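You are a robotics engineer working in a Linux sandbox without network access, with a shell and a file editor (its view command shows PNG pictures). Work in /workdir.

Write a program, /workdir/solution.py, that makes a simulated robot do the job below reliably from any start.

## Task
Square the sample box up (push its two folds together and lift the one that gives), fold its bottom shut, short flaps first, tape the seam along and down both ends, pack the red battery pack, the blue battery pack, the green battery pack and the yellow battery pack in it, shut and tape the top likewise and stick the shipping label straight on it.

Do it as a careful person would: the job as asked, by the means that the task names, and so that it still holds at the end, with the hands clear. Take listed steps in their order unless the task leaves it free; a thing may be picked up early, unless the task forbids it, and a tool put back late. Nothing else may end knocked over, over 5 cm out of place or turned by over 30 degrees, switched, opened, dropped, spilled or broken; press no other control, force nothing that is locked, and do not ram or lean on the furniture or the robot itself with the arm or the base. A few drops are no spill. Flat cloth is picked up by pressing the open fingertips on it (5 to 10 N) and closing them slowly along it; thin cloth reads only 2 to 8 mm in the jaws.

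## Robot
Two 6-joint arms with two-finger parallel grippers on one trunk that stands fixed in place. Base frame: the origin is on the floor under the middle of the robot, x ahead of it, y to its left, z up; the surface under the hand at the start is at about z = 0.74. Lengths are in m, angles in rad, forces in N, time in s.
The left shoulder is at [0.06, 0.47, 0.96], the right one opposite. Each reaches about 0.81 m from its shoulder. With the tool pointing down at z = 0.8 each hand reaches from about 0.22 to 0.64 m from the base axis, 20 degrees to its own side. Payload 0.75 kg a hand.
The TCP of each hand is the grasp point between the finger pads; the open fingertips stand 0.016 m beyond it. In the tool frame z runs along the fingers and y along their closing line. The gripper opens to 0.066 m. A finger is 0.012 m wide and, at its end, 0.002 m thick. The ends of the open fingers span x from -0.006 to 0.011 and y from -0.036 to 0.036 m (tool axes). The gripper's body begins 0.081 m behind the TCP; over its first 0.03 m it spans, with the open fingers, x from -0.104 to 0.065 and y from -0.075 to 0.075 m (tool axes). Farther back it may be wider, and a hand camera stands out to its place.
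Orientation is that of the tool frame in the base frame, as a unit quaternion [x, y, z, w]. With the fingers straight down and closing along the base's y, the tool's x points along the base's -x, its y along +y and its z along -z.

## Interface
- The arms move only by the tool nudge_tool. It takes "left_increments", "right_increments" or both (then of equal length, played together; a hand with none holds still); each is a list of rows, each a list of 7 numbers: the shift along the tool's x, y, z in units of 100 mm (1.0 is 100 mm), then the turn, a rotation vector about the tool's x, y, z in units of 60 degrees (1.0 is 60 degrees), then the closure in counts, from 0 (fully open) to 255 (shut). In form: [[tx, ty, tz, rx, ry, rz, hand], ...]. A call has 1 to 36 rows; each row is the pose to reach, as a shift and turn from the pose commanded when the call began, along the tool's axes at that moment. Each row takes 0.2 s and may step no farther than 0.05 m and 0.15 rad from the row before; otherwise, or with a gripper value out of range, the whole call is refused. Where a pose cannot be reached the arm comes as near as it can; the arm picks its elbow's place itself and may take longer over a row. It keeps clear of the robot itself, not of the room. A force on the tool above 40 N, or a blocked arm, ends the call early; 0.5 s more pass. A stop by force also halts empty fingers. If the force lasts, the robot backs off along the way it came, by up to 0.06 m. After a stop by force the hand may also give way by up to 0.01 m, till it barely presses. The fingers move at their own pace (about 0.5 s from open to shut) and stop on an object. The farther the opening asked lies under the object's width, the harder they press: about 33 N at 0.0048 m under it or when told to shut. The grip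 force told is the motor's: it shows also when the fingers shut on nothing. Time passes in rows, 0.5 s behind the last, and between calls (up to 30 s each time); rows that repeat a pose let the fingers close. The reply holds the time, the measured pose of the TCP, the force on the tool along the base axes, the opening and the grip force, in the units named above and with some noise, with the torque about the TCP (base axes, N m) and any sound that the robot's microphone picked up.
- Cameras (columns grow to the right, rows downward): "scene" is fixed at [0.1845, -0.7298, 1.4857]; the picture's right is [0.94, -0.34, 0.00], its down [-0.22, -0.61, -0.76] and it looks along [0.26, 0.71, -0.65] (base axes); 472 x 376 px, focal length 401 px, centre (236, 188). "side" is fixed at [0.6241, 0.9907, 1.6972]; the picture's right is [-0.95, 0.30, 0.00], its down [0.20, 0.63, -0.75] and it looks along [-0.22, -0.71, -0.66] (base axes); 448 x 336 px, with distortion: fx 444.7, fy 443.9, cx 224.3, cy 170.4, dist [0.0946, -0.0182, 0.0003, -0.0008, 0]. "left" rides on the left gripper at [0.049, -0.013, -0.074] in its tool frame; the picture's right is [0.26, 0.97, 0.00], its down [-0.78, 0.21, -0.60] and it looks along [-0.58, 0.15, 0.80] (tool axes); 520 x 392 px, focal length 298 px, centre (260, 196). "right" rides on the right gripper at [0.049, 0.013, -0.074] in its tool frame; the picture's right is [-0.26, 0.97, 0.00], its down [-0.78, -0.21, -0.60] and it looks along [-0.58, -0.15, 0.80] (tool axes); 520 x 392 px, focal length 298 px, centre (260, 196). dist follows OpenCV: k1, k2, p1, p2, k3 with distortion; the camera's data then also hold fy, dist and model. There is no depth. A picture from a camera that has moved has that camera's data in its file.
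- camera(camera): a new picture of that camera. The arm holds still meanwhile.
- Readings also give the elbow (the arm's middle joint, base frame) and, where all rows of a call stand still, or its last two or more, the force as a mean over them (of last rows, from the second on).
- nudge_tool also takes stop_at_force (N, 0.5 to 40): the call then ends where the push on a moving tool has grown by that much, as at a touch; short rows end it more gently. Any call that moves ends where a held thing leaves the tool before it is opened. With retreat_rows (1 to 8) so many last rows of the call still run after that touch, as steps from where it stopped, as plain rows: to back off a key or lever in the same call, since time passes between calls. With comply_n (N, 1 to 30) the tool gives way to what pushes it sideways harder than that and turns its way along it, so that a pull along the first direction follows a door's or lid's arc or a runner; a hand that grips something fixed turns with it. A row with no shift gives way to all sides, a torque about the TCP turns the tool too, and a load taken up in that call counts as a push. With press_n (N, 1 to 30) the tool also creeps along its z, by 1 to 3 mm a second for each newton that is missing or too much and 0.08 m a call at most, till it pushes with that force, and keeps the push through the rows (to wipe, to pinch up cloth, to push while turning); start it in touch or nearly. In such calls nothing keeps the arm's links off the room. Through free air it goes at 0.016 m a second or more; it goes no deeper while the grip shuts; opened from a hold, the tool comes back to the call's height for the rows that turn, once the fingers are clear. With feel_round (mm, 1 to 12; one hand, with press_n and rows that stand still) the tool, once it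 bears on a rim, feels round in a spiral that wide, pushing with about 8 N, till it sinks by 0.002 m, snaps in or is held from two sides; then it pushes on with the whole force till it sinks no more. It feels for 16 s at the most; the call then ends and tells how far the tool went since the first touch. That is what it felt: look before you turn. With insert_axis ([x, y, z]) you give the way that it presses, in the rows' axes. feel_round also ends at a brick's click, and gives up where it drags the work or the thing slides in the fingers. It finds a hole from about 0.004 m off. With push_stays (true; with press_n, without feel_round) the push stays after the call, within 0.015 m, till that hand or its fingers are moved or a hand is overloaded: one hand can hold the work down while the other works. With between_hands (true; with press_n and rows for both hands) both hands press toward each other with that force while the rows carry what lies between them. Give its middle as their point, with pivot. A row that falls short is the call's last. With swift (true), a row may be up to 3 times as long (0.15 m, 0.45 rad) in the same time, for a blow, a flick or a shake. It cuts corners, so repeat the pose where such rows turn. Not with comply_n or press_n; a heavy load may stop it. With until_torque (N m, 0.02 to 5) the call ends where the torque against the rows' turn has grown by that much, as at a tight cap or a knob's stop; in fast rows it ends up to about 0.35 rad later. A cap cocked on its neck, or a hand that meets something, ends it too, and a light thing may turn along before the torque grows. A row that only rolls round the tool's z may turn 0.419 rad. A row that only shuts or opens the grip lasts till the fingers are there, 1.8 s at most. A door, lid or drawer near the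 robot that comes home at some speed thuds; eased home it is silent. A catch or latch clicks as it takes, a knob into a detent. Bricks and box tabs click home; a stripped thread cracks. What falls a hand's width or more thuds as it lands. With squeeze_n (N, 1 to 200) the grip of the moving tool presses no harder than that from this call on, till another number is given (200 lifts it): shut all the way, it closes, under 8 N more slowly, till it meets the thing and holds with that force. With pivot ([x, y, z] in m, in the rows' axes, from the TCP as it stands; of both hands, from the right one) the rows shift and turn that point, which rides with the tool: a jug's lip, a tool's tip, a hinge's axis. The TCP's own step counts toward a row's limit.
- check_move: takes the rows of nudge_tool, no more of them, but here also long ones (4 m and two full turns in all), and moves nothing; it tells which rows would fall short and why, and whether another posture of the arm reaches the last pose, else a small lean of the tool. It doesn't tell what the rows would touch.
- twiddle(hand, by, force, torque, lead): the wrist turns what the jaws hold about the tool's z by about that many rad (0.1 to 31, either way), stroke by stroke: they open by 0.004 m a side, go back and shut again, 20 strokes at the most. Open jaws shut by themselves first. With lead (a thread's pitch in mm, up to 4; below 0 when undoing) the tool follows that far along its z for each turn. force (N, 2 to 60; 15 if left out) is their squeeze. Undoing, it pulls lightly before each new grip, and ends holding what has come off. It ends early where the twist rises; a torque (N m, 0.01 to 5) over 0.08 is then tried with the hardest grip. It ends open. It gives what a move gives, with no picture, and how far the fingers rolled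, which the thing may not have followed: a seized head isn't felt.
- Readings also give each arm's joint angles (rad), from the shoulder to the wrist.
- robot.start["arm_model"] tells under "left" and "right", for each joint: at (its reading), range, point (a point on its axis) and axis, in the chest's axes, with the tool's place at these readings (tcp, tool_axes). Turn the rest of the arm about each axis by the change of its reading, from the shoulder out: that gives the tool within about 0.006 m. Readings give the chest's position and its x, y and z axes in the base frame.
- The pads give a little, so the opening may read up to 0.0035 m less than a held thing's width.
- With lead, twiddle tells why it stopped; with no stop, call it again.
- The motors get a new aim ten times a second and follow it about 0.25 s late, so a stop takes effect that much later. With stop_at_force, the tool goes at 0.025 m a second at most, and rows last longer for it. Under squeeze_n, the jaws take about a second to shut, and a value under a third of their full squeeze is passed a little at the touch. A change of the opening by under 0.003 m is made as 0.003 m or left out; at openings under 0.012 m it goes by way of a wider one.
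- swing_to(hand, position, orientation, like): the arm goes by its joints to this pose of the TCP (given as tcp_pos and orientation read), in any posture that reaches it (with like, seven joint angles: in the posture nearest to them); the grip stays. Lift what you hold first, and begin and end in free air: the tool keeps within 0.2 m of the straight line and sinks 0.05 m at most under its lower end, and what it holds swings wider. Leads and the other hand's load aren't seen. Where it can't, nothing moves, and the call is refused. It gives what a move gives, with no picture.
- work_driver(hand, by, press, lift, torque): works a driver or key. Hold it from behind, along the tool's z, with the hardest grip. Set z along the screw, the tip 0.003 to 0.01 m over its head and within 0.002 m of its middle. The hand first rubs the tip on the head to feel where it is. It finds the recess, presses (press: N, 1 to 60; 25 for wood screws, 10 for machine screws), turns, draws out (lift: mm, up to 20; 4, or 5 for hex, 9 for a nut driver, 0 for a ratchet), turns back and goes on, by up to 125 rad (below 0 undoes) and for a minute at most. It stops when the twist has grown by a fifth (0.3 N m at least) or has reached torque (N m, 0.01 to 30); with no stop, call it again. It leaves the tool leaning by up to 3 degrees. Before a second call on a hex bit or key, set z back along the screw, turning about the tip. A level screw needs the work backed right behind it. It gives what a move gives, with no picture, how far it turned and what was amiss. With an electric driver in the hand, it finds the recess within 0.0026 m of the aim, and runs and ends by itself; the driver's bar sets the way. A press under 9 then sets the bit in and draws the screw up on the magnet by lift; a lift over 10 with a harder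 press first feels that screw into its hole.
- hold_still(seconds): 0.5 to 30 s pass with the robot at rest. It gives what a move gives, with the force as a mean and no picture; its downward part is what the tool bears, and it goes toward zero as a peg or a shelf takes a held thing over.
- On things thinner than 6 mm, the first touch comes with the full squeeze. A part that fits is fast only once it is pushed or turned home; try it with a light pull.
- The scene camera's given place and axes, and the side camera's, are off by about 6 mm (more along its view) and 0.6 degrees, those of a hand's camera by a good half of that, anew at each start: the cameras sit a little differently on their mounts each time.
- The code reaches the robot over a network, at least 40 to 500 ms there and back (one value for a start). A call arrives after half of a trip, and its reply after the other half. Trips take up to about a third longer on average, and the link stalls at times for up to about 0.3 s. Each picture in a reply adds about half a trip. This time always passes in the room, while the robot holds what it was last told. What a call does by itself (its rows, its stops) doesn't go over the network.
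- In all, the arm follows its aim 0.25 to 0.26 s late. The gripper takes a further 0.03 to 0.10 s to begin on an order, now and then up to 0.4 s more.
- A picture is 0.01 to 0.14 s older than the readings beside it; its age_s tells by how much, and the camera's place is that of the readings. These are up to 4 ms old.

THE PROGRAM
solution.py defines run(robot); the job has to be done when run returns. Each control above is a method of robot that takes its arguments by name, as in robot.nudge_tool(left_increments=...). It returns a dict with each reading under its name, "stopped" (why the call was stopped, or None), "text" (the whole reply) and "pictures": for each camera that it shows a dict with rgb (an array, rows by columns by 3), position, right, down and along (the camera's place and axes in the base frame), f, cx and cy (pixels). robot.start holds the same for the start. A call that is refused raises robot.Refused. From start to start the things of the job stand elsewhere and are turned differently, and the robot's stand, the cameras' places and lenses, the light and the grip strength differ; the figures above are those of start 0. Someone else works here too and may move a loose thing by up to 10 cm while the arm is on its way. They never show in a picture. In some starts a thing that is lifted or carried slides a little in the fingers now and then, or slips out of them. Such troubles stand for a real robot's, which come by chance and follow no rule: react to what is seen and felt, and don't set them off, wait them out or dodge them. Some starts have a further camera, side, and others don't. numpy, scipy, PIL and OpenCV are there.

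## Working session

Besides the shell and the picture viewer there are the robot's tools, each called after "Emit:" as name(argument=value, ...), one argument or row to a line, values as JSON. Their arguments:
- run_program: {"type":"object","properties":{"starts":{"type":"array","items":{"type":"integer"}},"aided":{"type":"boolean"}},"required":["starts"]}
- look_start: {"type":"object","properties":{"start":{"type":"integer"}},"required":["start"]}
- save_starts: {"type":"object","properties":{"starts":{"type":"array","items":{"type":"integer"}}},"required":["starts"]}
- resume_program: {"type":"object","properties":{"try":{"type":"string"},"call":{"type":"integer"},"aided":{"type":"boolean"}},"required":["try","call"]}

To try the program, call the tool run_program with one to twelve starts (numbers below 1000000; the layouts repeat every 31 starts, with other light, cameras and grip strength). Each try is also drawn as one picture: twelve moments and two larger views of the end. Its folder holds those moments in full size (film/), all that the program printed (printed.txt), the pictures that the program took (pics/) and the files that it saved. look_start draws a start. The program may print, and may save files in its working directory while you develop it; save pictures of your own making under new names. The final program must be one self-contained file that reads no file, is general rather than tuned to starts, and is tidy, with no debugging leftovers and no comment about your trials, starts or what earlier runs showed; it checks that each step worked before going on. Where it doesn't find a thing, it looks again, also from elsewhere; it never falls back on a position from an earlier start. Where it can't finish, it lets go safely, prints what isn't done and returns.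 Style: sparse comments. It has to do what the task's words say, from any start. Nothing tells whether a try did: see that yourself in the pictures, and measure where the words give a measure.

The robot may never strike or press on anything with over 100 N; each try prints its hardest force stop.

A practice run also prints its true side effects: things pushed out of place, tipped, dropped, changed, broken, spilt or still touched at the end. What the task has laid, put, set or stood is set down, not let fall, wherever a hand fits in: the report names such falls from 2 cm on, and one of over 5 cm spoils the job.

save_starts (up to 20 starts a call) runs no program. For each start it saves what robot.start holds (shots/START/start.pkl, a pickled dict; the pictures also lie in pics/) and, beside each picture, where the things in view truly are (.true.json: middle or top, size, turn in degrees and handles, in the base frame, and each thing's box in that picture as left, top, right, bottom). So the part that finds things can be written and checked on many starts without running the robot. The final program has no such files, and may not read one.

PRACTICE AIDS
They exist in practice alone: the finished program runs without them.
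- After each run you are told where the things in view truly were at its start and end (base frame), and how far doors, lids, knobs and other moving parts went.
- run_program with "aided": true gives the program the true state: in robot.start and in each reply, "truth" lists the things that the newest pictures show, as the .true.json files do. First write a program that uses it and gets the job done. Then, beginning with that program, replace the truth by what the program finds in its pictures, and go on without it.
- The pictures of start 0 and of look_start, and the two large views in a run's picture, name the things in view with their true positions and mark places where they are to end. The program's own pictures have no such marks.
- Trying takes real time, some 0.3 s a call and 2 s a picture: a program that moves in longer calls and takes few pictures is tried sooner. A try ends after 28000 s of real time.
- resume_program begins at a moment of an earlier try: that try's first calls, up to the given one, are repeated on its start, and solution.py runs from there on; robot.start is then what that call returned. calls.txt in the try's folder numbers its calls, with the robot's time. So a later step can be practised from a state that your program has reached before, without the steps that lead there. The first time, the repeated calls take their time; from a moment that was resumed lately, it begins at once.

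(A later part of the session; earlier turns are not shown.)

Emit:
run_program(
  starts=[124,125,126,127,128,129,130,132,133,134],
  aided=false,
)

```text
start 124: the program ran to its end; ended at 1672 s after 753 calls; force stops 0; side effects: none; picture: runs/061_start124/film.png
truly, at the start (base frame, m): battery pack middle [0.334, 0.134, 0.75], turned 167.0 degrees; sample box inside top [0.368, -0.11, 0.818], turned -71.0 degrees; battery pack middle [0.301, 0.311, 0.75], turned -67.0 degrees; battery pack middle [0.473, 0.112, 0.75], turned 18.0 degrees; battery pack middle [0.46, 0.237, 0.75], turned 10.0 degrees; shipping label middle [0.607, 0.198, 0.815], turned -85.0 degrees; sample box left bottom flap middle [0.319, -0.09, 0.748], turned to 0.0 degrees (shut 90.0, open 0.0); sample box front bottom flap middle [0.327, -0.124, 0.742], turned to 0.0 degrees (shut 90.0, open 0.0); clipboard middle [0.5, 0.375, 0.746], turned -88.0 degrees; sample box left wall middle [0.395, -0.064, 0.748], turned to 2.0 degrees (shut 90.0, open 0.0); sample box left top flap middle [0.47, -0.038, 0.748], turned to 0.0 degrees (shut 90.0, open 0.0); sample box back bottom flap middle [0.375, -0.266, 0.751], turned to 0.0 degrees (shut 90.0, open 0.0); label feeder middle [0.633, 0.2, 0.777], turned -85.0 degrees; sample box front top flap middle [0.485, -0.07, 0.742], turned to 0.0 degrees (shut 90.0, open 0.0); sample box back wall middle [0.455, -0.239, 0.751], turned to 178.0 degrees (shut 90.0, open 0.0); sample box back top flap middle [0.534, -0.212, 0.751], turned to 0.0 degrees (shut 90.0, open 0.0)
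truly, at the end (base frame, m): sample box middle [0.382, -0.089, 0.787], turned -176.0 degrees; battery pack middle [0.371, -0.01, 0.753], turned -85.0 degrees; sample box inside top [0.377, -0.013, 0.748], turned -176.0 degrees; battery pack middle [0.372, -0.015, 0.773], turned -86.0 degrees; battery pack middle [0.372, -0.013, 0.793], turned 94.0 degrees; battery pack middle [0.372, -0.014, 0.813], turned 94.0 degrees; shipping label middle [0.393, 0.018, 0.835], turned -86.0 degrees; red tape gun middle [0.457, -0.449, 0.769], turned 10.0 degrees; clipboard middle [0.5, 0.375, 0.746], turned -88.0 degrees; spare tape roll middle [0.36, -0.635, 0.764], turned 90.0 degrees; sample box front top flap middle [0.379, -0.051, 0.833], turned to 90.2 degrees (shut 90.0, open 0.0)
truly, parts that move: sample box left bottom flap turns from 90 (shut) to 0 (open) degrees: 0 at the start, 0 to 152.7 on the way, 89.7 at the end; sample box front bottom flap turns from 90 (shut) to 0 (open) degrees: 0 at the start, -0.1 to 90.3 on the way, 90 at the end; sample box left wall turns from 90 (shut) to 0 (open) degrees: 2 at the start, 2 to 135 on the way, 87.5 at the end; sample box left top flap turns from 90 (shut) to 0 (open) degrees: 0 at the start, 0 to 150.7 on the way, 90.4 at the end; sample box back bottom flap turns from 90 (shut) to 0 (open) degrees: 0 at the start, -0.2 to 90.4 on the way, 90 at the end; sample box front top flap turns from 90 (shut) to 0 (open) degrees: 0 at the start, -88.2 to 90.3 on the way, 90.2 at the end; sample box back wall turns from 90 (shut) to 0 (open) degrees: 178 at the start, 45 to 178 on the way, 92.5 at the end; sample box back top flap turns from 90 (shut) to 0 (open) degrees: 0 at the start, -86.7 to 90.4 on the way, 90.3 at the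 end
done

start 125: the program ran to its end; ended at 1830 s after 828 calls; force stops 0; side effects: none; picture: runs/061_start125/film.png
truly, at the start (base frame, m): sample box middle [0.313, -0.187, 0.742], turned -83.0 degrees; battery pack middle [0.352, 0.01, 0.75], turned 156.0 degrees; sample box inside top [0.274, -0.192, 0.818], turned -83.0 degrees; battery pack middle [0.304, 0.142, 0.75], turned 105.0 degrees; battery pack middle [0.484, 0.069, 0.75], turned -78.0 degrees; battery pack middle [0.626, -0.135, 0.75], turned -81.0 degrees; shipping label middle [0.609, 0.09, 0.815], turned -85.0 degrees; sample box back top flap middle [0.414, -0.327, 0.751], turned to 0.0 degrees (shut 90.0, open 0.0); sample box back wall middle [0.33, -0.336, 0.751], turned to 178.0 degrees (shut 90.0, open 0.0); sample box front top flap middle [0.396, -0.178, 0.742], turned to 0.0 degrees (shut 90.0, open 0.0); sample box right wall middle [0.334, -0.371, 0.744], turned to 2.0 degrees (shut 90.0, open 0.0); sample box left top flap middle [0.389, -0.143, 0.748], turned to 0.0 degrees (shut 90.0, open 0.0); sample box left wall middle [0.309, -0.153, 0.748], turned to 2.0 degrees (shut 90.0, open 0.0); sample box back bottom flap middle [0.247, -0.346, 0.751], turned to 0.0 degrees (shut 90.0, open 0.0); sample box right bottom flap middle [0.255, -0.38, 0.744], turned to -0.0 degrees (shut 90.0, open 0.0); sample box front bottom flap middle [0.23, -0.197, 0.742], turned to 0.0 degrees (shut 90.0, open 0.0)
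truly, at the end (base frame, m): sample box middle [0.378, -0.096, 0.787], turned -177.0 degrees; battery pack middle [0.37, -0.016, 0.753], turned 94.0 degrees; sample box inside top [0.374, -0.02, 0.748], turned -177.0 degrees; battery pack middle [0.373, -0.022, 0.773], turned 93.0 degrees; battery pack middle [0.373, -0.022, 0.793], turned 93.0 degrees; battery pack middle [0.371, -0.005, 0.813], turned -87.0 degrees; shipping label middle [0.395, 0.012, 0.836], turned -87.0 degrees; red tape gun middle [0.436, -0.511, 0.769], turned 7.0 degrees; sample box front top flap middle [0.376, -0.058, 0.833], turned to 90.2 degrees (shut 90.0, open 0.0); clipboard middle [0.5, 0.275, 0.746], turned -88.0 degrees
truly, parts that move: sample box back top flap turns from 90 (shut) to 0 (open) degrees: 0 at the start, -83.2 to 90.3 on the way, 90.3 at the end; sample box back wall turns from 90 (shut) to 0 (open) degrees: 178 at the start, 45 to 178 on the way, 92.1 at the end; sample box front top flap turns from 90 (shut) to 0 (open) degrees: 0 at the start, -81.7 to 90.3 on the way, 90.2 at the end; sample box right wall turns from 90 (shut) to 0 (open) degrees: 2 at the start, 2 to 135 on the way, 87.9 at the end; sample box left top flap turns from 90 (shut) to 0 (open) degrees: 0 at the start, 0 to 145.9 on the way, 90 at the end; sample box left wall turns from 90 (shut) to 0 (open) degrees: 2 at the start, 2 to 135 on the way, 87.9 at the end; sample box back bottom flap turns from 90 (shut) to 0 (open) degrees: 0 at the start, 0 to 90.3 on the way, 90 at the end; sample box right bottom flap turns from 90 (shut) to 0 (open) degrees: -0 at the start, -0 to 153.3 on the way, 89.7 at the end
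trouble: stopped in row 4 (right hand): the held thing left the tool; the commanded pose is now the measured one
done

start 126: the program ran to its end; ended at 1648 s after 762 calls; force stops 0; side effects: none; picture: runs/061_start126/film.png
truly, at the start (base frame, m): sample box middle [0.442, -0.087, 0.742], turned -77.0 degrees; battery pack middle [0.373, 0.113, 0.75], turned 2.0 degrees; sample box inside top [0.404, -0.096, 0.818], turned -77.0 degrees; battery pack middle [0.353, 0.271, 0.75], turned -150.0 degrees; battery pack middle [0.508, 0.081, 0.75], turned -1.0 degrees; battery pack middle [0.518, 0.185, 0.75], turned -10.0 degrees; shipping label middle [0.659, 0.116, 0.815], turned -81.0 degrees; sample box left bottom flap middle [0.357, -0.071, 0.748], turned to 0.0 degrees (shut 90.0, open 0.0); sample box front bottom flap middle [0.361, -0.106, 0.742], turned to 0.0 degrees (shut 90.0, open 0.0); sample box left wall middle [0.435, -0.053, 0.748], turned to 2.0 degrees (shut 90.0, open 0.0); sample box left top flap middle [0.513, -0.035, 0.748], turned to 0.0 degrees (shut 90.0, open 0.0); sample box back bottom flap middle [0.394, -0.252, 0.751], turned to 0.0 degrees (shut 90.0, open 0.0); sample box front top flap middle [0.524, -0.068, 0.742], turned to 0.0 degrees (shut 90.0, open 0.0); sample box back wall middle [0.476, -0.233, 0.751], turned to 178.0 degrees (shut 90.0, open 0.0); clipboard middle [0.55, 0.325, 0.746], turned -88.0 degrees; sample box back top flap middle [0.558, -0.215, 0.751], turned to 0.0 degrees (shut 90.0, open 0.0)
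truly, at the end (base frame, m): sample box middle [0.371, -0.102, 0.787], turned 179.0 degrees; battery pack middle [0.366, -0.022, 0.753], turned 91.0 degrees; sample box inside top [0.372, -0.026, 0.748], turned 179.0 degrees; battery pack middle [0.37, -0.04, 0.773], turned -91.0 degrees; battery pack middle [0.368, -0.026, 0.793], turned 89.0 degrees; battery pack middle [0.369, -0.025, 0.813], turned 89.0 degrees; shipping label middle [0.39, 0.005, 0.835], turned -91.0 degrees; red tape gun middle [0.518, -0.411, 0.769], turned 18.0 degrees; sample box front top flap middle [0.372, -0.064, 0.833], turned to 90.2 degrees (shut 90.0, open 0.0); clipboard middle [0.55, 0.325, 0.746], turned -88.0 degrees
truly, parts that move: sample box left bottom flap turns from 90 (shut) to 0 (open) degrees: 0 at the start, 0 to 153.8 on the way, 89.7 at the end; sample box front bottom flap turns from 90 (shut) to 0 (open) degrees: 0 at the start, 0 to 90.3 on the way, 90 at the end; sample box left wall turns from 90 (shut) to 0 (open) degrees: 2 at the start, 2 to 135 on the way, 87.4 at the end; sample box left top flap turns from 90 (shut) to 0 (open) degrees: 0 at the start, 0 to 153.5 on the way, 91.2 at the end; sample box back bottom flap turns from 90 (shut) to 0 (open) degrees: 0 at the start, 0 to 90.3 on the way, 90 at the end; sample box front top flap turns from 90 (shut) to 0 (open) degrees: 0 at the start, -84.1 to 90.4 on the way, 90.2 at the end; sample box back wall turns from 90 (shut) to 0 (open) degrees: 178 at the start, 45 to 178 on the way, 92.6 at the end; sample box back top flap turns from 90 (shut) to 0 (open) degrees: 0 at the start, -86.4 to 90.3 on the way, 90.3 at the end
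done

start 127: the program ran to its end; ended at 2105 s after 861 calls; force stops 0; side effects: none; picture: runs/061_start127/film.png
truly, at the start (base frame, m): sample box middle [0.366, -0.163, 0.742], turned -94.0 degrees; battery pack middle [0.391, 0.042, 0.75], turned 8.0 degrees; sample box inside top [0.327, -0.16, 0.818], turned -94.0 degrees; battery pack middle [0.345, 0.118, 0.75], turned 179.0 degrees; battery pack middle [0.516, 0.099, 0.75], turned -83.0 degrees; battery pack middle [0.59, -0.07, 0.75], turned 100.0 degrees; shipping label middle [0.614, 0.097, 0.815], turned -81.0 degrees; sample box left wall middle [0.369, -0.128, 0.748], turned to 2.0 degrees (shut 90.0, open 0.0); sample box left top flap middle [0.449, -0.134, 0.748], turned to 0.0 degrees (shut 90.0, open 0.0); sample box front top flap middle [0.45, -0.17, 0.742], turned to 0.0 degrees (shut 90.0, open 0.0); sample box left bottom flap middle [0.289, -0.122, 0.748], turned to 0.0 degrees (shut 90.0, open 0.0); sample box front bottom flap middle [0.283, -0.157, 0.742], turned to 0.0 degrees (shut 90.0, open 0.0); sample box back wall middle [0.355, -0.313, 0.751], turned to 178.0 degrees (shut 90.0, open 0.0); sample box back top flap middle [0.438, -0.319, 0.751], turned to 0.0 degrees (shut 90.0, open 0.0); sample box back bottom flap middle [0.271, -0.306, 0.751], turned to 0.0 degrees (shut 90.0, open 0.0); red tape gun middle [0.451, -0.531, 0.769], turned 8.0 degrees
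truly, at the end (base frame, m): sample box middle [0.364, -0.103, 0.787], turned 177.0 degrees; battery pack middle [0.362, -0.04, 0.753], turned 88.0 degrees; sample box inside top [0.368, -0.027, 0.748], turned 177.0 degrees; battery pack middle [0.363, -0.027, 0.773], turned -93.0 degrees; battery pack middle [0.363, -0.029, 0.793], turned -93.0 degrees; battery pack middle [0.368, -0.023, 0.813], turned -93.0 degrees; shipping label middle [0.393, -0.001, 0.835], turned -95.0 degrees; red tape gun middle [0.468, -0.531, 0.769], turned 4.0 degrees; sample box front top flap middle [0.366, -0.065, 0.833], turned to 90.2 degrees (shut 90.0, open 0.0); clipboard middle [0.498, 0.291, 0.746], turned -93.0 degrees
truly, parts that move: sample box left wall turns from 90 (shut) to 0 (open) degrees: 2 at the start, 2 to 135 on the way, 87.4 at the end; sample box left top flap turns from 90 (shut) to 0 (open) degrees: 0 at the start, 0 to 149.6 on the way, 90 at the end; sample box front top flap turns from 90 (shut) to 0 (open) degrees: 0 at the start, -82.7 to 90.4 on the way, 90.2 at the end; sample box left bottom flap turns from 90 (shut) to 0 (open) degrees: 0 at the start, 0 to 150.2 on the way, 89.7 at the end; sample box front bottom flap turns from 90 (shut) to 0 (open) degrees: 0 at the start, -0.5 to 90.3 on the way, 90 at the end; sample box back wall turns from 90 (shut) to 0 (open) degrees: 178 at the start, 45 to 178 on the way, 92.6 at the end; sample box back top flap turns from 90 (shut) to 0 (open) degrees: 0 at the start, -87 to 90.3 on the way, 90.3 at the end; sample box back bottom flap turns from 90 (shut) to 0 (open) degrees: 0 at the start, 0 to 90.4 on the way, 90 at the end
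done

start 128: the program ran to its end; ended at 2118 s after 986 calls; force stops 0; side effects: none; picture: runs/061_start128/film.png
truly, at the start (base frame, m): sample box middle [0.355, -0.174, 0.742], turned -64.0 degrees; battery pack middle [0.302, 0.03, 0.75], turned 76.0 degrees; sample box inside top [0.32, -0.191, 0.818], turned -64.0 degrees; battery pack middle [0.311, 0.222, 0.75], turned 86.0 degrees; battery pack middle [0.433, 0.02, 0.75], turned -46.0 degrees; battery pack middle [0.504, 0.126, 0.75], turned -6.0 degrees; shipping label middle [0.613, 0.048, 0.815], turned -90.0 degrees; sample box left wall middle [0.34, -0.142, 0.748], turned to 2.0 degrees (shut 90.0, open 0.0); sample box left bottom flap middle [0.268, -0.177, 0.748], turned to 0.0 degrees (shut 90.0, open 0.0); sample box left top flap middle [0.412, -0.107, 0.748], turned to 0.0 degrees (shut 90.0, open 0.0); sample box front bottom flap middle [0.28, -0.211, 0.742], turned to 0.0 degrees (shut 90.0, open 0.0); sample box front top flap middle [0.431, -0.137, 0.742], turned to 0.0 degrees (shut 90.0, open 0.0); sample box back wall middle [0.421, -0.308, 0.751], turned to 178.0 degrees (shut 90.0, open 0.0); sample box back bottom flap middle [0.346, -0.345, 0.751], turned to 0.0 degrees (shut 90.0, open 0.0); sample box back top flap middle [0.497, -0.272, 0.751], turned to 0.0 degrees (shut 90.0, open 0.0); clipboard middle [0.5, 0.275, 0.746], turned -88.0 degrees
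truly, at the end (base frame, m): sample box middle [0.365, -0.104, 0.787], turned -180.0 degrees; battery pack middle [0.363, -0.027, 0.753], turned 90.0 degrees; sample box inside top [0.365, -0.027, 0.748], turned -180.0 degrees; battery pack middle [0.362, -0.028, 0.773], turned 90.0 degrees; battery pack middle [0.358, -0.028, 0.793], turned 90.0 degrees; battery pack middle [0.363, -0.033, 0.813], turned 90.0 degrees; shipping label middle [0.39, 0.001, 0.835], turned -90.0 degrees; sample box front top flap middle [0.365, -0.065, 0.833], turned to 90.3 degrees (shut 90.0, open 0.0); clipboard middle [0.5, 0.275, 0.746], turned -88.0 degrees
truly, parts that move: sample box left wall turns from 90 (shut) to 0 (open) degrees: 2 at the start, 2 to 135 on the way, 87.5 at the end; sample box left bottom flap turns from 90 (shut) to 0 (open) degrees: 0 at the start, 0 to 153.4 on the way, 89.7 at the end; sample box left top flap turns from 90 (shut) to 0 (open) degrees: 0 at the start, 0 to 153.2 on the way, 91 at the end; sample box front bottom flap turns from 90 (shut) to 0 (open) degrees: 0 at the start, -1.7 to 90.3 on the way, 90 at the end; sample box front top flap turns from 90 (shut) to 0 (open) degrees: 0 at the start, -84.5 to 90.4 on the way, 90.3 at the end; sample box back wall turns from 90 (shut) to 0 (open) degrees: 178 at the start, 45 to 178 on the way, 92.5 at the end; sample box back bottom flap turns from 90 (shut) to 0 (open) degrees: 0 at the start, 0 to 90.4 on the way, 90 at the end; sample box back top flap turns from 90 (shut) to 0 (open) degrees: 0 at the start, -87.9 to 90.3 on the way, 90.3 at the end
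trouble: the flat box does not come to its place
trouble: stopped in row 1 (left hand): the held thing left the tool; the commanded pose is now the measured one
trouble: the right hand cannot get to its work
trouble: the right hand cannot get to its work
trouble: the right hand cannot get to its work
not done: stick the label on

start 129: the program ran to its end; ended at 3275 s after 1362 calls; force stops 0; side effects: none; picture: runs/061_start129/film.png
truly, at the start (base frame, m): sample box middle [0.492, -0.083, 0.742], turned -98.0 degrees; battery pack middle [0.354, 0.109, 0.75], turned -11.0 degrees; sample box inside top [0.453, -0.077, 0.818], turned -98.0 degrees; battery pack middle [0.34, 0.229, 0.75], turned 91.0 degrees; battery pack middle [0.474, 0.12, 0.75], turned 104.0 degrees; battery pack middle [0.5, 0.24, 0.75], turned -4.0 degrees; shipping label middle [0.6, 0.119, 0.815], turned -89.0 degrees; sample box left bottom flap middle [0.418, -0.037, 0.748], turned to 0.0 degrees (shut 90.0, open 0.0); sample box front bottom flap middle [0.409, -0.071, 0.742], turned to 0.0 degrees (shut 90.0, open 0.0); sample box back bottom flap middle [0.388, -0.22, 0.751], turned to 0.0 degrees (shut 90.0, open 0.0); sample box left wall middle [0.497, -0.048, 0.748], turned to 2.0 degrees (shut 90.0, open 0.0); clipboard middle [0.5, 0.375, 0.746], turned -88.0 degrees; sample box back wall middle [0.471, -0.231, 0.751], turned to 178.0 degrees (shut 90.0, open 0.0); label feeder middle [0.626, 0.119, 0.777], turned -89.0 degrees; sample box left top flap middle [0.576, -0.059, 0.748], turned to 0.0 degrees (shut 90.0, open 0.0); sample box front top flap middle [0.575, -0.094, 0.742], turned to 0.0 degrees (shut 90.0, open 0.0)
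truly, at the end (base frame, m): sample box middle [0.368, -0.091, 0.787], turned -179.0 degrees; battery pack middle [0.368, -0.009, 0.753], turned 91.0 degrees; sample box inside top [0.367, -0.014, 0.748], turned -179.0 degrees; battery pack middle [0.363, -0.008, 0.773], turned -90.0 degrees; battery pack middle [0.363, -0.013, 0.793], turned 90.0 degrees; battery pack middle [0.364, -0.015, 0.813], turned 91.0 degrees; shipping label middle [0.382, 0.015, 0.835], turned -91.0 degrees; clipboard middle [0.5, 0.375, 0.746], turned -88.0 degrees; spare tape roll middle [0.36, -0.635, 0.764], turned 90.0 degrees; sample box front top flap middle [0.367, -0.052, 0.833], turned to 90.2 degrees (shut 90.0, open 0.0); red tape gun middle [0.597, -0.487, 0.789], turned 58.0 degrees
truly, parts that move: sample box left bottom flap turns from 90 (shut) to 0 (open) degrees: 0 at the start, 0 to 153.5 on the way, 89.7 at the end; sample box front bottom flap turns from 90 (shut) to 0 (open) degrees: 0 at the start, -0.6 to 90.3 on the way, 90 at the end; sample box back bottom flap turns from 90 (shut) to 0 (open) degrees: 0 at the start, 0 to 90.4 on the way, 90 at the end; sample box left wall turns from 90 (shut) to 0 (open) degrees: 2 at the start, 2 to 135 on the way, 87.5 at the end; sample box back wall turns from 90 (shut) to 0 (open) degrees: 178 at the start, 45 to 178 on the way, 92.5 at the end; sample box left top flap turns from 90 (shut) to 0 (open) degrees: 0 at the start, 0 to 152.2 on the way, 90.2 at the end; sample box front top flap turns from 90 (shut) to 0 (open) degrees: 0 at the start, -82.8 to 90.3 on the way, 90.2 at the end; sample box back top flap turns from 90 (shut) to 0 (open) degrees: 0 at the start, -84.5 to 90.4 on the way, 90.3 at the end
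trouble: stopped in row 3 (left hand): the held thing left the tool; the commanded pose is now the measured one
trouble: stopped in row 13 (right hand): the held thing left the tool; the commanded pose is now the measured one
trouble: stopped in row 16 (right hand): the held thing left the tool; the commanded pose is now the measured one
trouble: the gun is not to be seen
trouble: the gun is not to be seen
trouble: the gun is not to be seen
trouble: the gun is not to be seen
not done: put the tape gun back

start 130: the program ran to its end; ended at 1605 s after 714 calls; force stops 2, the hardest at 40 N; side effects: none; picture: runs/061_start130/film.png
truly, at the start (base frame, m): sample box middle [0.4, -0.166, 0.742], turned -93.0 degrees; battery pack middle [0.352, -0.003, 0.75], turned -9.0 degrees; sample box inside top [0.36, -0.164, 0.818], turned -93.0 degrees; battery pack middle [0.31, 0.143, 0.75], turned 118.0 degrees; battery pack middle [0.593, -0.112, 0.75], turned 71.0 degrees; battery pack middle [0.455, 0.087, 0.75], turned -164.0 degrees; shipping label middle [0.606, 0.028, 0.815], turned -83.0 degrees; sample box left bottom flap middle [0.322, -0.127, 0.748], turned to 0.0 degrees (shut 90.0, open 0.0); sample box front bottom flap middle [0.316, -0.162, 0.742], turned to 0.0 degrees (shut 90.0, open 0.0); sample box left wall middle [0.401, -0.131, 0.748], turned to 2.0 degrees (shut 90.0, open 0.0); sample box left top flap middle [0.481, -0.135, 0.748], turned to 0.0 degrees (shut 90.0, open 0.0); sample box back bottom flap middle [0.309, -0.312, 0.751], turned to 0.0 degrees (shut 90.0, open 0.0); sample box front top flap middle [0.484, -0.17, 0.742], turned to 0.0 degrees (shut 90.0, open 0.0); sample box back wall middle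 [0.393, -0.316, 0.751], turned to 178.0 degrees (shut 90.0, open 0.0); sample box right bottom flap middle [0.312, -0.347, 0.744], turned to -0.0 degrees (shut 90.0, open 0.0); sample box right wall middle [0.391, -0.351, 0.744], turned to 2.0 degrees (shut 90.0, open 0.0)
truly, at the end (base frame, m): sample box middle [0.367, -0.116, 0.861], turned -1.0 degrees; battery pack middle [0.58, -0.262, 0.75], turned -90.0 degrees; sample box inside top [0.369, -0.04, 0.901], turned -1.0 degrees; battery pack middle [0.312, 0.259, 0.77], turned 180.0 degrees; battery pack middle [0.651, -0.377, 0.75], turned 38.0 degrees; battery pack middle [0.313, 0.258, 0.75], turned 180.0 degrees; shipping label middle [0.606, 0.028, 0.815], turned -83.0 degrees; sample box front bottom flap middle [0.368, -0.086, 0.93], turned to 52.9 degrees (shut 90.0, open 0.0); red tape gun middle [0.318, -0.421, 0.769], turned -106.0 degrees; sample box left bottom flap middle [0.292, -0.037, 0.903], turned to 90.9 degrees (shut 90.0, open 0.0); sample box back bottom flap middle [0.363, 0.007, 0.93], turned to 53.3 degrees (shut 90.0, open 0.0); sample box right bottom flap middle [0.439, -0.042, 0.903], turned to 90.2 degrees (shut 90.0, open 0.0); sample box back wall middle [0.364, 0.037, 0.861], turned to 87.8 degrees (shut 90.0, open 0.0); sample box left wall middle [0.254, -0.038, 0.861], turned to 92.2 degrees (shut 90.0, open 0.0); sample box front top flap middle [0.367, -0.116, 0.778], turned to 1.0 degrees (shut 90.0, open 0.0); clipboard middle [0.5, 0.225, 0.746], turned -88.0 degrees
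truly, parts that move: sample box left bottom flap turns from 90 (shut) to 0 (open) degrees: 0 at the start, 0 to 153.5 on the way, 90.9 at the end; sample box front bottom flap turns from 90 (shut) to 0 (open) degrees: 0 at the start, -1.7 to 90.3 on the way, 52.9 at the end; sample box left wall turns from 90 (shut) to 0 (open) degrees: 2 at the start, 2 to 135 on the way, 92.2 at the end; sample box left top flap turns from 90 (shut) to 0 (open) degrees: 0 at the start, 0 to 0 on the way, 0 at the end; sample box back bottom flap turns from 90 (shut) to 0 (open) degrees: 0 at the start, 0 to 90.3 on the way, 53.3 at the end; sample box front top flap turns from 90 (shut) to 0 (open) degrees: 0 at the start, -0.2 to 3.9 on the way, 1 at the end; sample box back wall turns from 90 (shut) to 0 (open) degrees: 178 at the start, 45 to 178 on the way, 87.8 at the end; sample box right bottom flap turns from 90 (shut) to 0 (open) degrees: -0 at the start, -0 to 152.9 on the way, 90.2 at the end
trouble: stopped in row 3 (right hand): the force on the tool passed its limit at 40 N (the readings are from after the stop); the commanded pose is now the measured one
trouble: the tape gun is not where it was seen
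trouble: the tape gun is not where it was seen
trouble: the tape gun is not where it was seen
not done: tape the bottom; put the tape gun back; turn the box over; place the box for packing; spread the top flaps; pack the red battery pack; pack the blue battery pack; pack the green battery pack; pack the yellow battery pack; fold the short top flaps; fold the long top flaps; tape the top; put the tape gun back; stick the label on

start 132: the program ran to its end; ended at 1695 s after 781 calls; force stops 0; side effects: none; picture: runs/061_start132/film.png
truly, at the start (base frame, m): sample box middle [0.405, -0.115, 0.742], turned -90.0 degrees; battery pack middle [0.359, 0.061, 0.75], turned -55.0 degrees; sample box inside top [0.365, -0.115, 0.818], turned -90.0 degrees; battery pack middle [0.302, 0.235, 0.75], turned 106.0 degrees; battery pack middle [0.575, -0.011, 0.75], turned 95.0 degrees; battery pack middle [0.441, 0.173, 0.75], turned 178.0 degrees; shipping label middle [0.61, 0.12, 0.815], turned -90.0 degrees; clipboard middle [0.5, 0.325, 0.746], turned -88.0 degrees; sample box left bottom flap middle [0.325, -0.08, 0.748], turned to 0.0 degrees (shut 90.0, open 0.0); sample box front bottom flap middle [0.321, -0.115, 0.742], turned to 0.0 degrees (shut 90.0, open 0.0); label feeder middle [0.636, 0.12, 0.777], turned -90.0 degrees; sample box left wall middle [0.405, -0.08, 0.748], turned to 2.0 degrees (shut 90.0, open 0.0); sample box back bottom flap middle [0.321, -0.265, 0.751], turned to 0.0 degrees (shut 90.0, open 0.0); sample box left top flap middle [0.485, -0.08, 0.748], turned to 0.0 degrees (shut 90.0, open 0.0); sample box back wall middle [0.405, -0.265, 0.751], turned to 178.0 degrees (shut 90.0, open 0.0); sample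 box front top flap middle [0.489, -0.115, 0.742], turned to 0.0 degrees (shut 90.0, open 0.0)
truly, at the end (base frame, m): sample box middle [0.369, -0.079, 0.787], turned -178.0 degrees; battery pack middle [0.361, 0.002, 0.753], turned 96.0 degrees; sample box inside top [0.366, -0.002, 0.748], turned -178.0 degrees; battery pack middle [0.363, -0.001, 0.773], turned 92.0 degrees; battery pack middle [0.362, -0.002, 0.793], turned 92.0 degrees; battery pack middle [0.363, -0.004, 0.813], turned -87.0 degrees; shipping label middle [0.38, 0.019, 0.835], turned -87.0 degrees; red tape gun middle [0.458, -0.495, 0.769], turned 10.0 degrees; clipboard middle [0.5, 0.325, 0.746], turned -88.0 degrees; sample box front top flap middle [0.368, -0.04, 0.833], turned to 90.2 degrees (shut 90.0, open 0.0); sample box back top flap middle [0.358, 0.036, 0.833], turned to 90.3 degrees (shut 90.0, open 0.0); sample box back wall middle [0.357, 0.075, 0.787], turned to 92.5 degrees (shut 90.0, open 0.0)
truly, parts that move: sample box left bottom flap turns from 90 (shut) to 0 (open) degrees: 0 at the start, 0 to 153 on the way, 89.7 at the end; sample box front bottom flap turns from 90 (shut) to 0 (open) degrees: 0 at the start, 0 to 90.3 on the way, 90 at the end; sample box left wall turns from 90 (shut) to 0 (open) degrees: 2 at the start, 2 to 135 on the way, 87.5 at the end; sample box back bottom flap turns from 90 (shut) to 0 (open) degrees: 0 at the start, 0 to 90.4 on the way, 90 at the end; sample box left top flap turns from 90 (shut) to 0 (open) degrees: 0 at the start, 0 to 153.1 on the way, 90.9 at the end; sample box back wall turns from 90 (shut) to 0 (open) degrees: 178 at the start, 45 to 178 on the way, 92.5 at the end; sample box front top flap turns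 from 90 (shut) to 0 (open) degrees: 0 at the start, -82.7 to 90.4 on the way, 90.2 at the end; sample box back top flap turns from 90 (shut) to 0 (open) degrees: 0 at the start, -86.2 to 90.4 on the way, 90.3 at the end
done

start 133: the program ran to its end; ended at 1739 s after 809 calls; force stops 0; side effects: none; picture: runs/061_start133/film.png
truly, at the start (base frame, m): sample box middle [0.455, -0.115, 0.742], turned -90.0 degrees; battery pack middle [0.385, 0.075, 0.75], turned 2.0 degrees; sample box inside top [0.415, -0.115, 0.818], turned -90.0 degrees; battery pack middle [0.354, 0.212, 0.75], turned 32.0 degrees; battery pack middle [0.53, 0.08, 0.75], turned -1.0 degrees; battery pack middle [0.536, 0.174, 0.75], turned 138.0 degrees; shipping label middle [0.66, 0.12, 0.815], turned -90.0 degrees; sample box left bottom flap middle [0.375, -0.08, 0.748], turned to 0.0 degrees (shut 90.0, open 0.0); sample box front bottom flap middle [0.371, -0.115, 0.742], turned to 0.0 degrees (shut 90.0, open 0.0); sample box left wall middle [0.455, -0.08, 0.748], turned to 2.0 degrees (shut 90.0, open 0.0); sample box back bottom flap middle [0.371, -0.265, 0.751], turned to 0.0 degrees (shut 90.0, open 0.0); sample box back wall middle [0.455, -0.265, 0.751], turned to 178.0 degrees (shut 90.0, open 0.0); clipboard middle [0.55, 0.325, 0.746], turned -88.0 degrees; sample box left top flap middle [0.535, -0.08, 0.748], turned to 0.0 degrees (shut 90.0, open 0.0); sample box front top flap middle [0.539, -0.115, 0.742], turned to 0.0 degrees (shut 90.0, open 0.0); sample box back top flap middle [0.539, -0.265, 0.751], turned to 0.0 degrees (shut 90.0, open 0.0)
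truly, at the end (base frame, m): sample box middle [0.377, -0.083, 0.787], turned -178.0 degrees; battery pack middle [0.372, -0.006, 0.753], turned 92.0 degrees; sample box inside top [0.374, -0.006, 0.748], turned -178.0 degrees; battery pack middle [0.373, -0.006, 0.773], turned 91.0 degrees; battery pack middle [0.368, -0.008, 0.793], turned 92.0 degrees; battery pack middle [0.372, -0.005, 0.813], turned -88.0 degrees; shipping label middle [0.391, 0.016, 0.835], turned -88.0 degrees; red tape gun middle [0.511, -0.499, 0.769], turned 7.0 degrees; sample box front top flap middle [0.375, -0.045, 0.833], turned to 90.2 degrees (shut 90.0, open 0.0); sample box back top flap middle [0.367, 0.032, 0.833], turned to 90.3 degrees (shut 90.0, open 0.0)
truly, parts that move: sample box left bottom flap turns from 90 (shut) to 0 (open) degrees: 0 at the start, 0 to 153.9 on the way, 89.7 at the end; sample box front bottom flap turns from 90 (shut) to 0 (open) degrees: 0 at the start, -0.5 to 90.4 on the way, 90 at the end; sample box left wall turns from 90 (shut) to 0 (open) degrees: 2 at the start, 2 to 135 on the way, 87.5 at the end; sample box back bottom flap turns from 90 (shut) to 0 (open) degrees: 0 at the start, 0 to 90.4 on the way, 90 at the end; sample box back wall turns from 90 (shut) to 0 (open) degrees: 178 at the start, 45 to 178 on the way, 92.5 at the end; sample box left top flap turns from 90 (shut) to 0 (open) degrees: 0 at the start, 0 to 153.6 on the way, 91.1 at the end; sample box front top flap turns from 90 (shut) to 0 (open) degrees: 0 at the start, -85.8 to 90.4 on the way, 90.2 at the end; sample box back top flap turns from 90 (shut) to 0 (open) degrees: 0 at the start, -83.9 to 90.3 on the way, 90.3 at the end
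done

start 134: the program ran to its end; ended at 3262 s after 1309 calls; force stops 2, the hardest at 44 N; side effects: none; picture: runs/061_start134/film.png
truly, at the start (base frame, m): battery pack middle [0.319, -0.06, 0.75], turned -1.0 degrees; sample box inside top [0.486, -0.254, 0.818], turned -112.0 degrees; battery pack middle [0.294, 0.108, 0.75], turned -94.0 degrees; battery pack middle [0.473, -0.075, 0.75], turned 0.0 degrees; battery pack middle [0.415, 0.043, 0.75], turned -175.0 degrees; shipping label middle [0.6, -0.054, 0.815], turned -77.0 degrees; sample box back wall middle [0.467, -0.408, 0.751], turned to 178.0 degrees (shut 90.0, open 0.0); sample box back bottom flap middle [0.389, -0.377, 0.751], turned to 0.0 degrees (shut 90.0, open 0.0); clipboard middle [0.5, 0.175, 0.746], turned -88.0 degrees; sample box right wall middle [0.454, -0.441, 0.744], turned to 2.0 degrees (shut 90.0, open 0.0); sample box front bottom flap middle [0.445, -0.238, 0.742], turned to 0.0 degrees (shut 90.0, open 0.0); sample box right bottom flap middle [0.38, -0.411, 0.744], turned to -0.0 degrees (shut 90.0, open 0.0); sample box left wall middle [0.536, -0.236, 0.748], turned to 2.0 degrees (shut 90.0, open 0.0); sample box back top flap middle [0.545, -0.439, 0.751], turned to 0.0 degrees (shut 90.0, open 0.0); sample box left bottom flap middle [0.462, -0.206, 0.748], turned to 0.0 degrees (shut 90.0, open 0.0); sample box right top flap middle [0.528, -0.47, 0.744], turned to -0.0 degrees (shut 90.0, open 0.0)
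truly, at the end (base frame, m): sample box middle [0.39, -0.072, 0.787], turned -176.0 degrees; battery pack middle [0.38, 0.006, 0.753], turned 96.0 degrees; sample box inside top [0.385, 0.004, 0.748], turned -176.0 degrees; battery pack middle [0.383, 0.002, 0.773], turned -86.0 degrees; battery pack middle [0.384, 0.001, 0.793], turned 94.0 degrees; battery pack middle [0.383, 0.002, 0.813], turned -87.0 degrees; shipping label middle [0.556, -0.058, 0.792], turned -77.0 degrees; sample box back top flap middle [0.377, 0.042, 0.833], turned to 90.3 degrees (shut 90.0, open 0.0); sample box back wall middle [0.375, 0.081, 0.787], turned to 92.1 degrees (shut 90.0, open 0.0); sample box front top flap middle [0.388, -0.034, 0.833], turned to 90.3 degrees (shut 90.0, open 0.0)
truly, parts that move: sample box back wall turns from 90 (shut) to 0 (open) degrees: 178 at the start, 45 to 178 on the way, 92.1 at the end; sample box back bottom flap turns from 90 (shut) to 0 (open) degrees: 0 at the start, 0 to 90.4 on the way, 90 at the end; sample box right wall turns from 90 (shut) to 0 (open) degrees: 2 at the start, 2 to 135 on the way, 87.9 at the end; sample box front bottom flap turns from 90 (shut) to 0 (open) degrees: 0 at the start, -1.7 to 90.4 on the way, 90 at the end; sample box right bottom flap turns from 90 (shut) to 0 (open) degrees: -0 at the start, -0 to 153.2 on the way, 89.7 at the end; sample box left wall turns from 90 (shut) to 0 (open) degrees: 2 at the start, 2 to 135 on the way, 87.9 at the end; sample box back top flap turns from 90 (shut) to 0 (open) degrees: 0 at the start, -89.9 to 90.3 on the way, 90.3 at the end; sample box left bottom flap turns from 90 (shut) to 0 (open) degrees: 0 at the start, 0 to 153.6 on the way, 89.7 at the end
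trouble: stopped in row 17 (right hand): the held thing left the tool; the commanded pose is now the measured one
trouble: the tape does not hold the seam and both ends
trouble: stopped in row 2 (right hand): the force on the tool passed its limit at 44 N (the readings are from after the stop); the commanded pose is now the measured one
trouble: stopped in row 9 (right hand): the held thing left the tool; the commanded pose is now the measured one
trouble: stopped in row 1 (left hand): the force on the tool passed its limit at 40 N (the readings are from after the stop); the commanded pose is now the measured one
trouble: the label is not where it was seen
trouble: the label is not where it was seen
not done: stick the label on
```

```bash
cd /workdir; ls runs/061_start128; for s in 128 129 130 134; do ls runs/061_start$s/pics | wc -l; done; tail -25 runs/061_start128/calls.txt | cut -c1-220
```

```text
calls.txt
film
film.png
pics
printed.txt
solution.py
314
560
236
392
962 2070.0 s nudge_tool
963 2070.1 s camera
964 2073.8 s nudge_tool
965 2075.9 s nudge_tool
966 2077.9 s nudge_tool
967 2079.2 s nudge_tool
968 2083.1 s nudge_tool
969 2086.0 s nudge_tool
970 2087.3 s nudge_tool
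971 2087.4 s camera
972 2091.5 s nudge_tool
973 2092.8 s nudge_tool
974 2092.9 s camera
975 2096.6 s nudge_tool
976 2097.8 s nudge_tool
977 2097.9 s camera
978 2101.6 s nudge_tool
979 2103.7 s nudge_tool
980 2105.7 s nudge_tool
981 2107.2 s nudge_tool
982 2111.0 s nudge_tool
983 2113.1 s nudge_tool
984 2115.1 s nudge_tool
985 2116.4 s nudge_tool
986 2117.7 s nudge_tool
```

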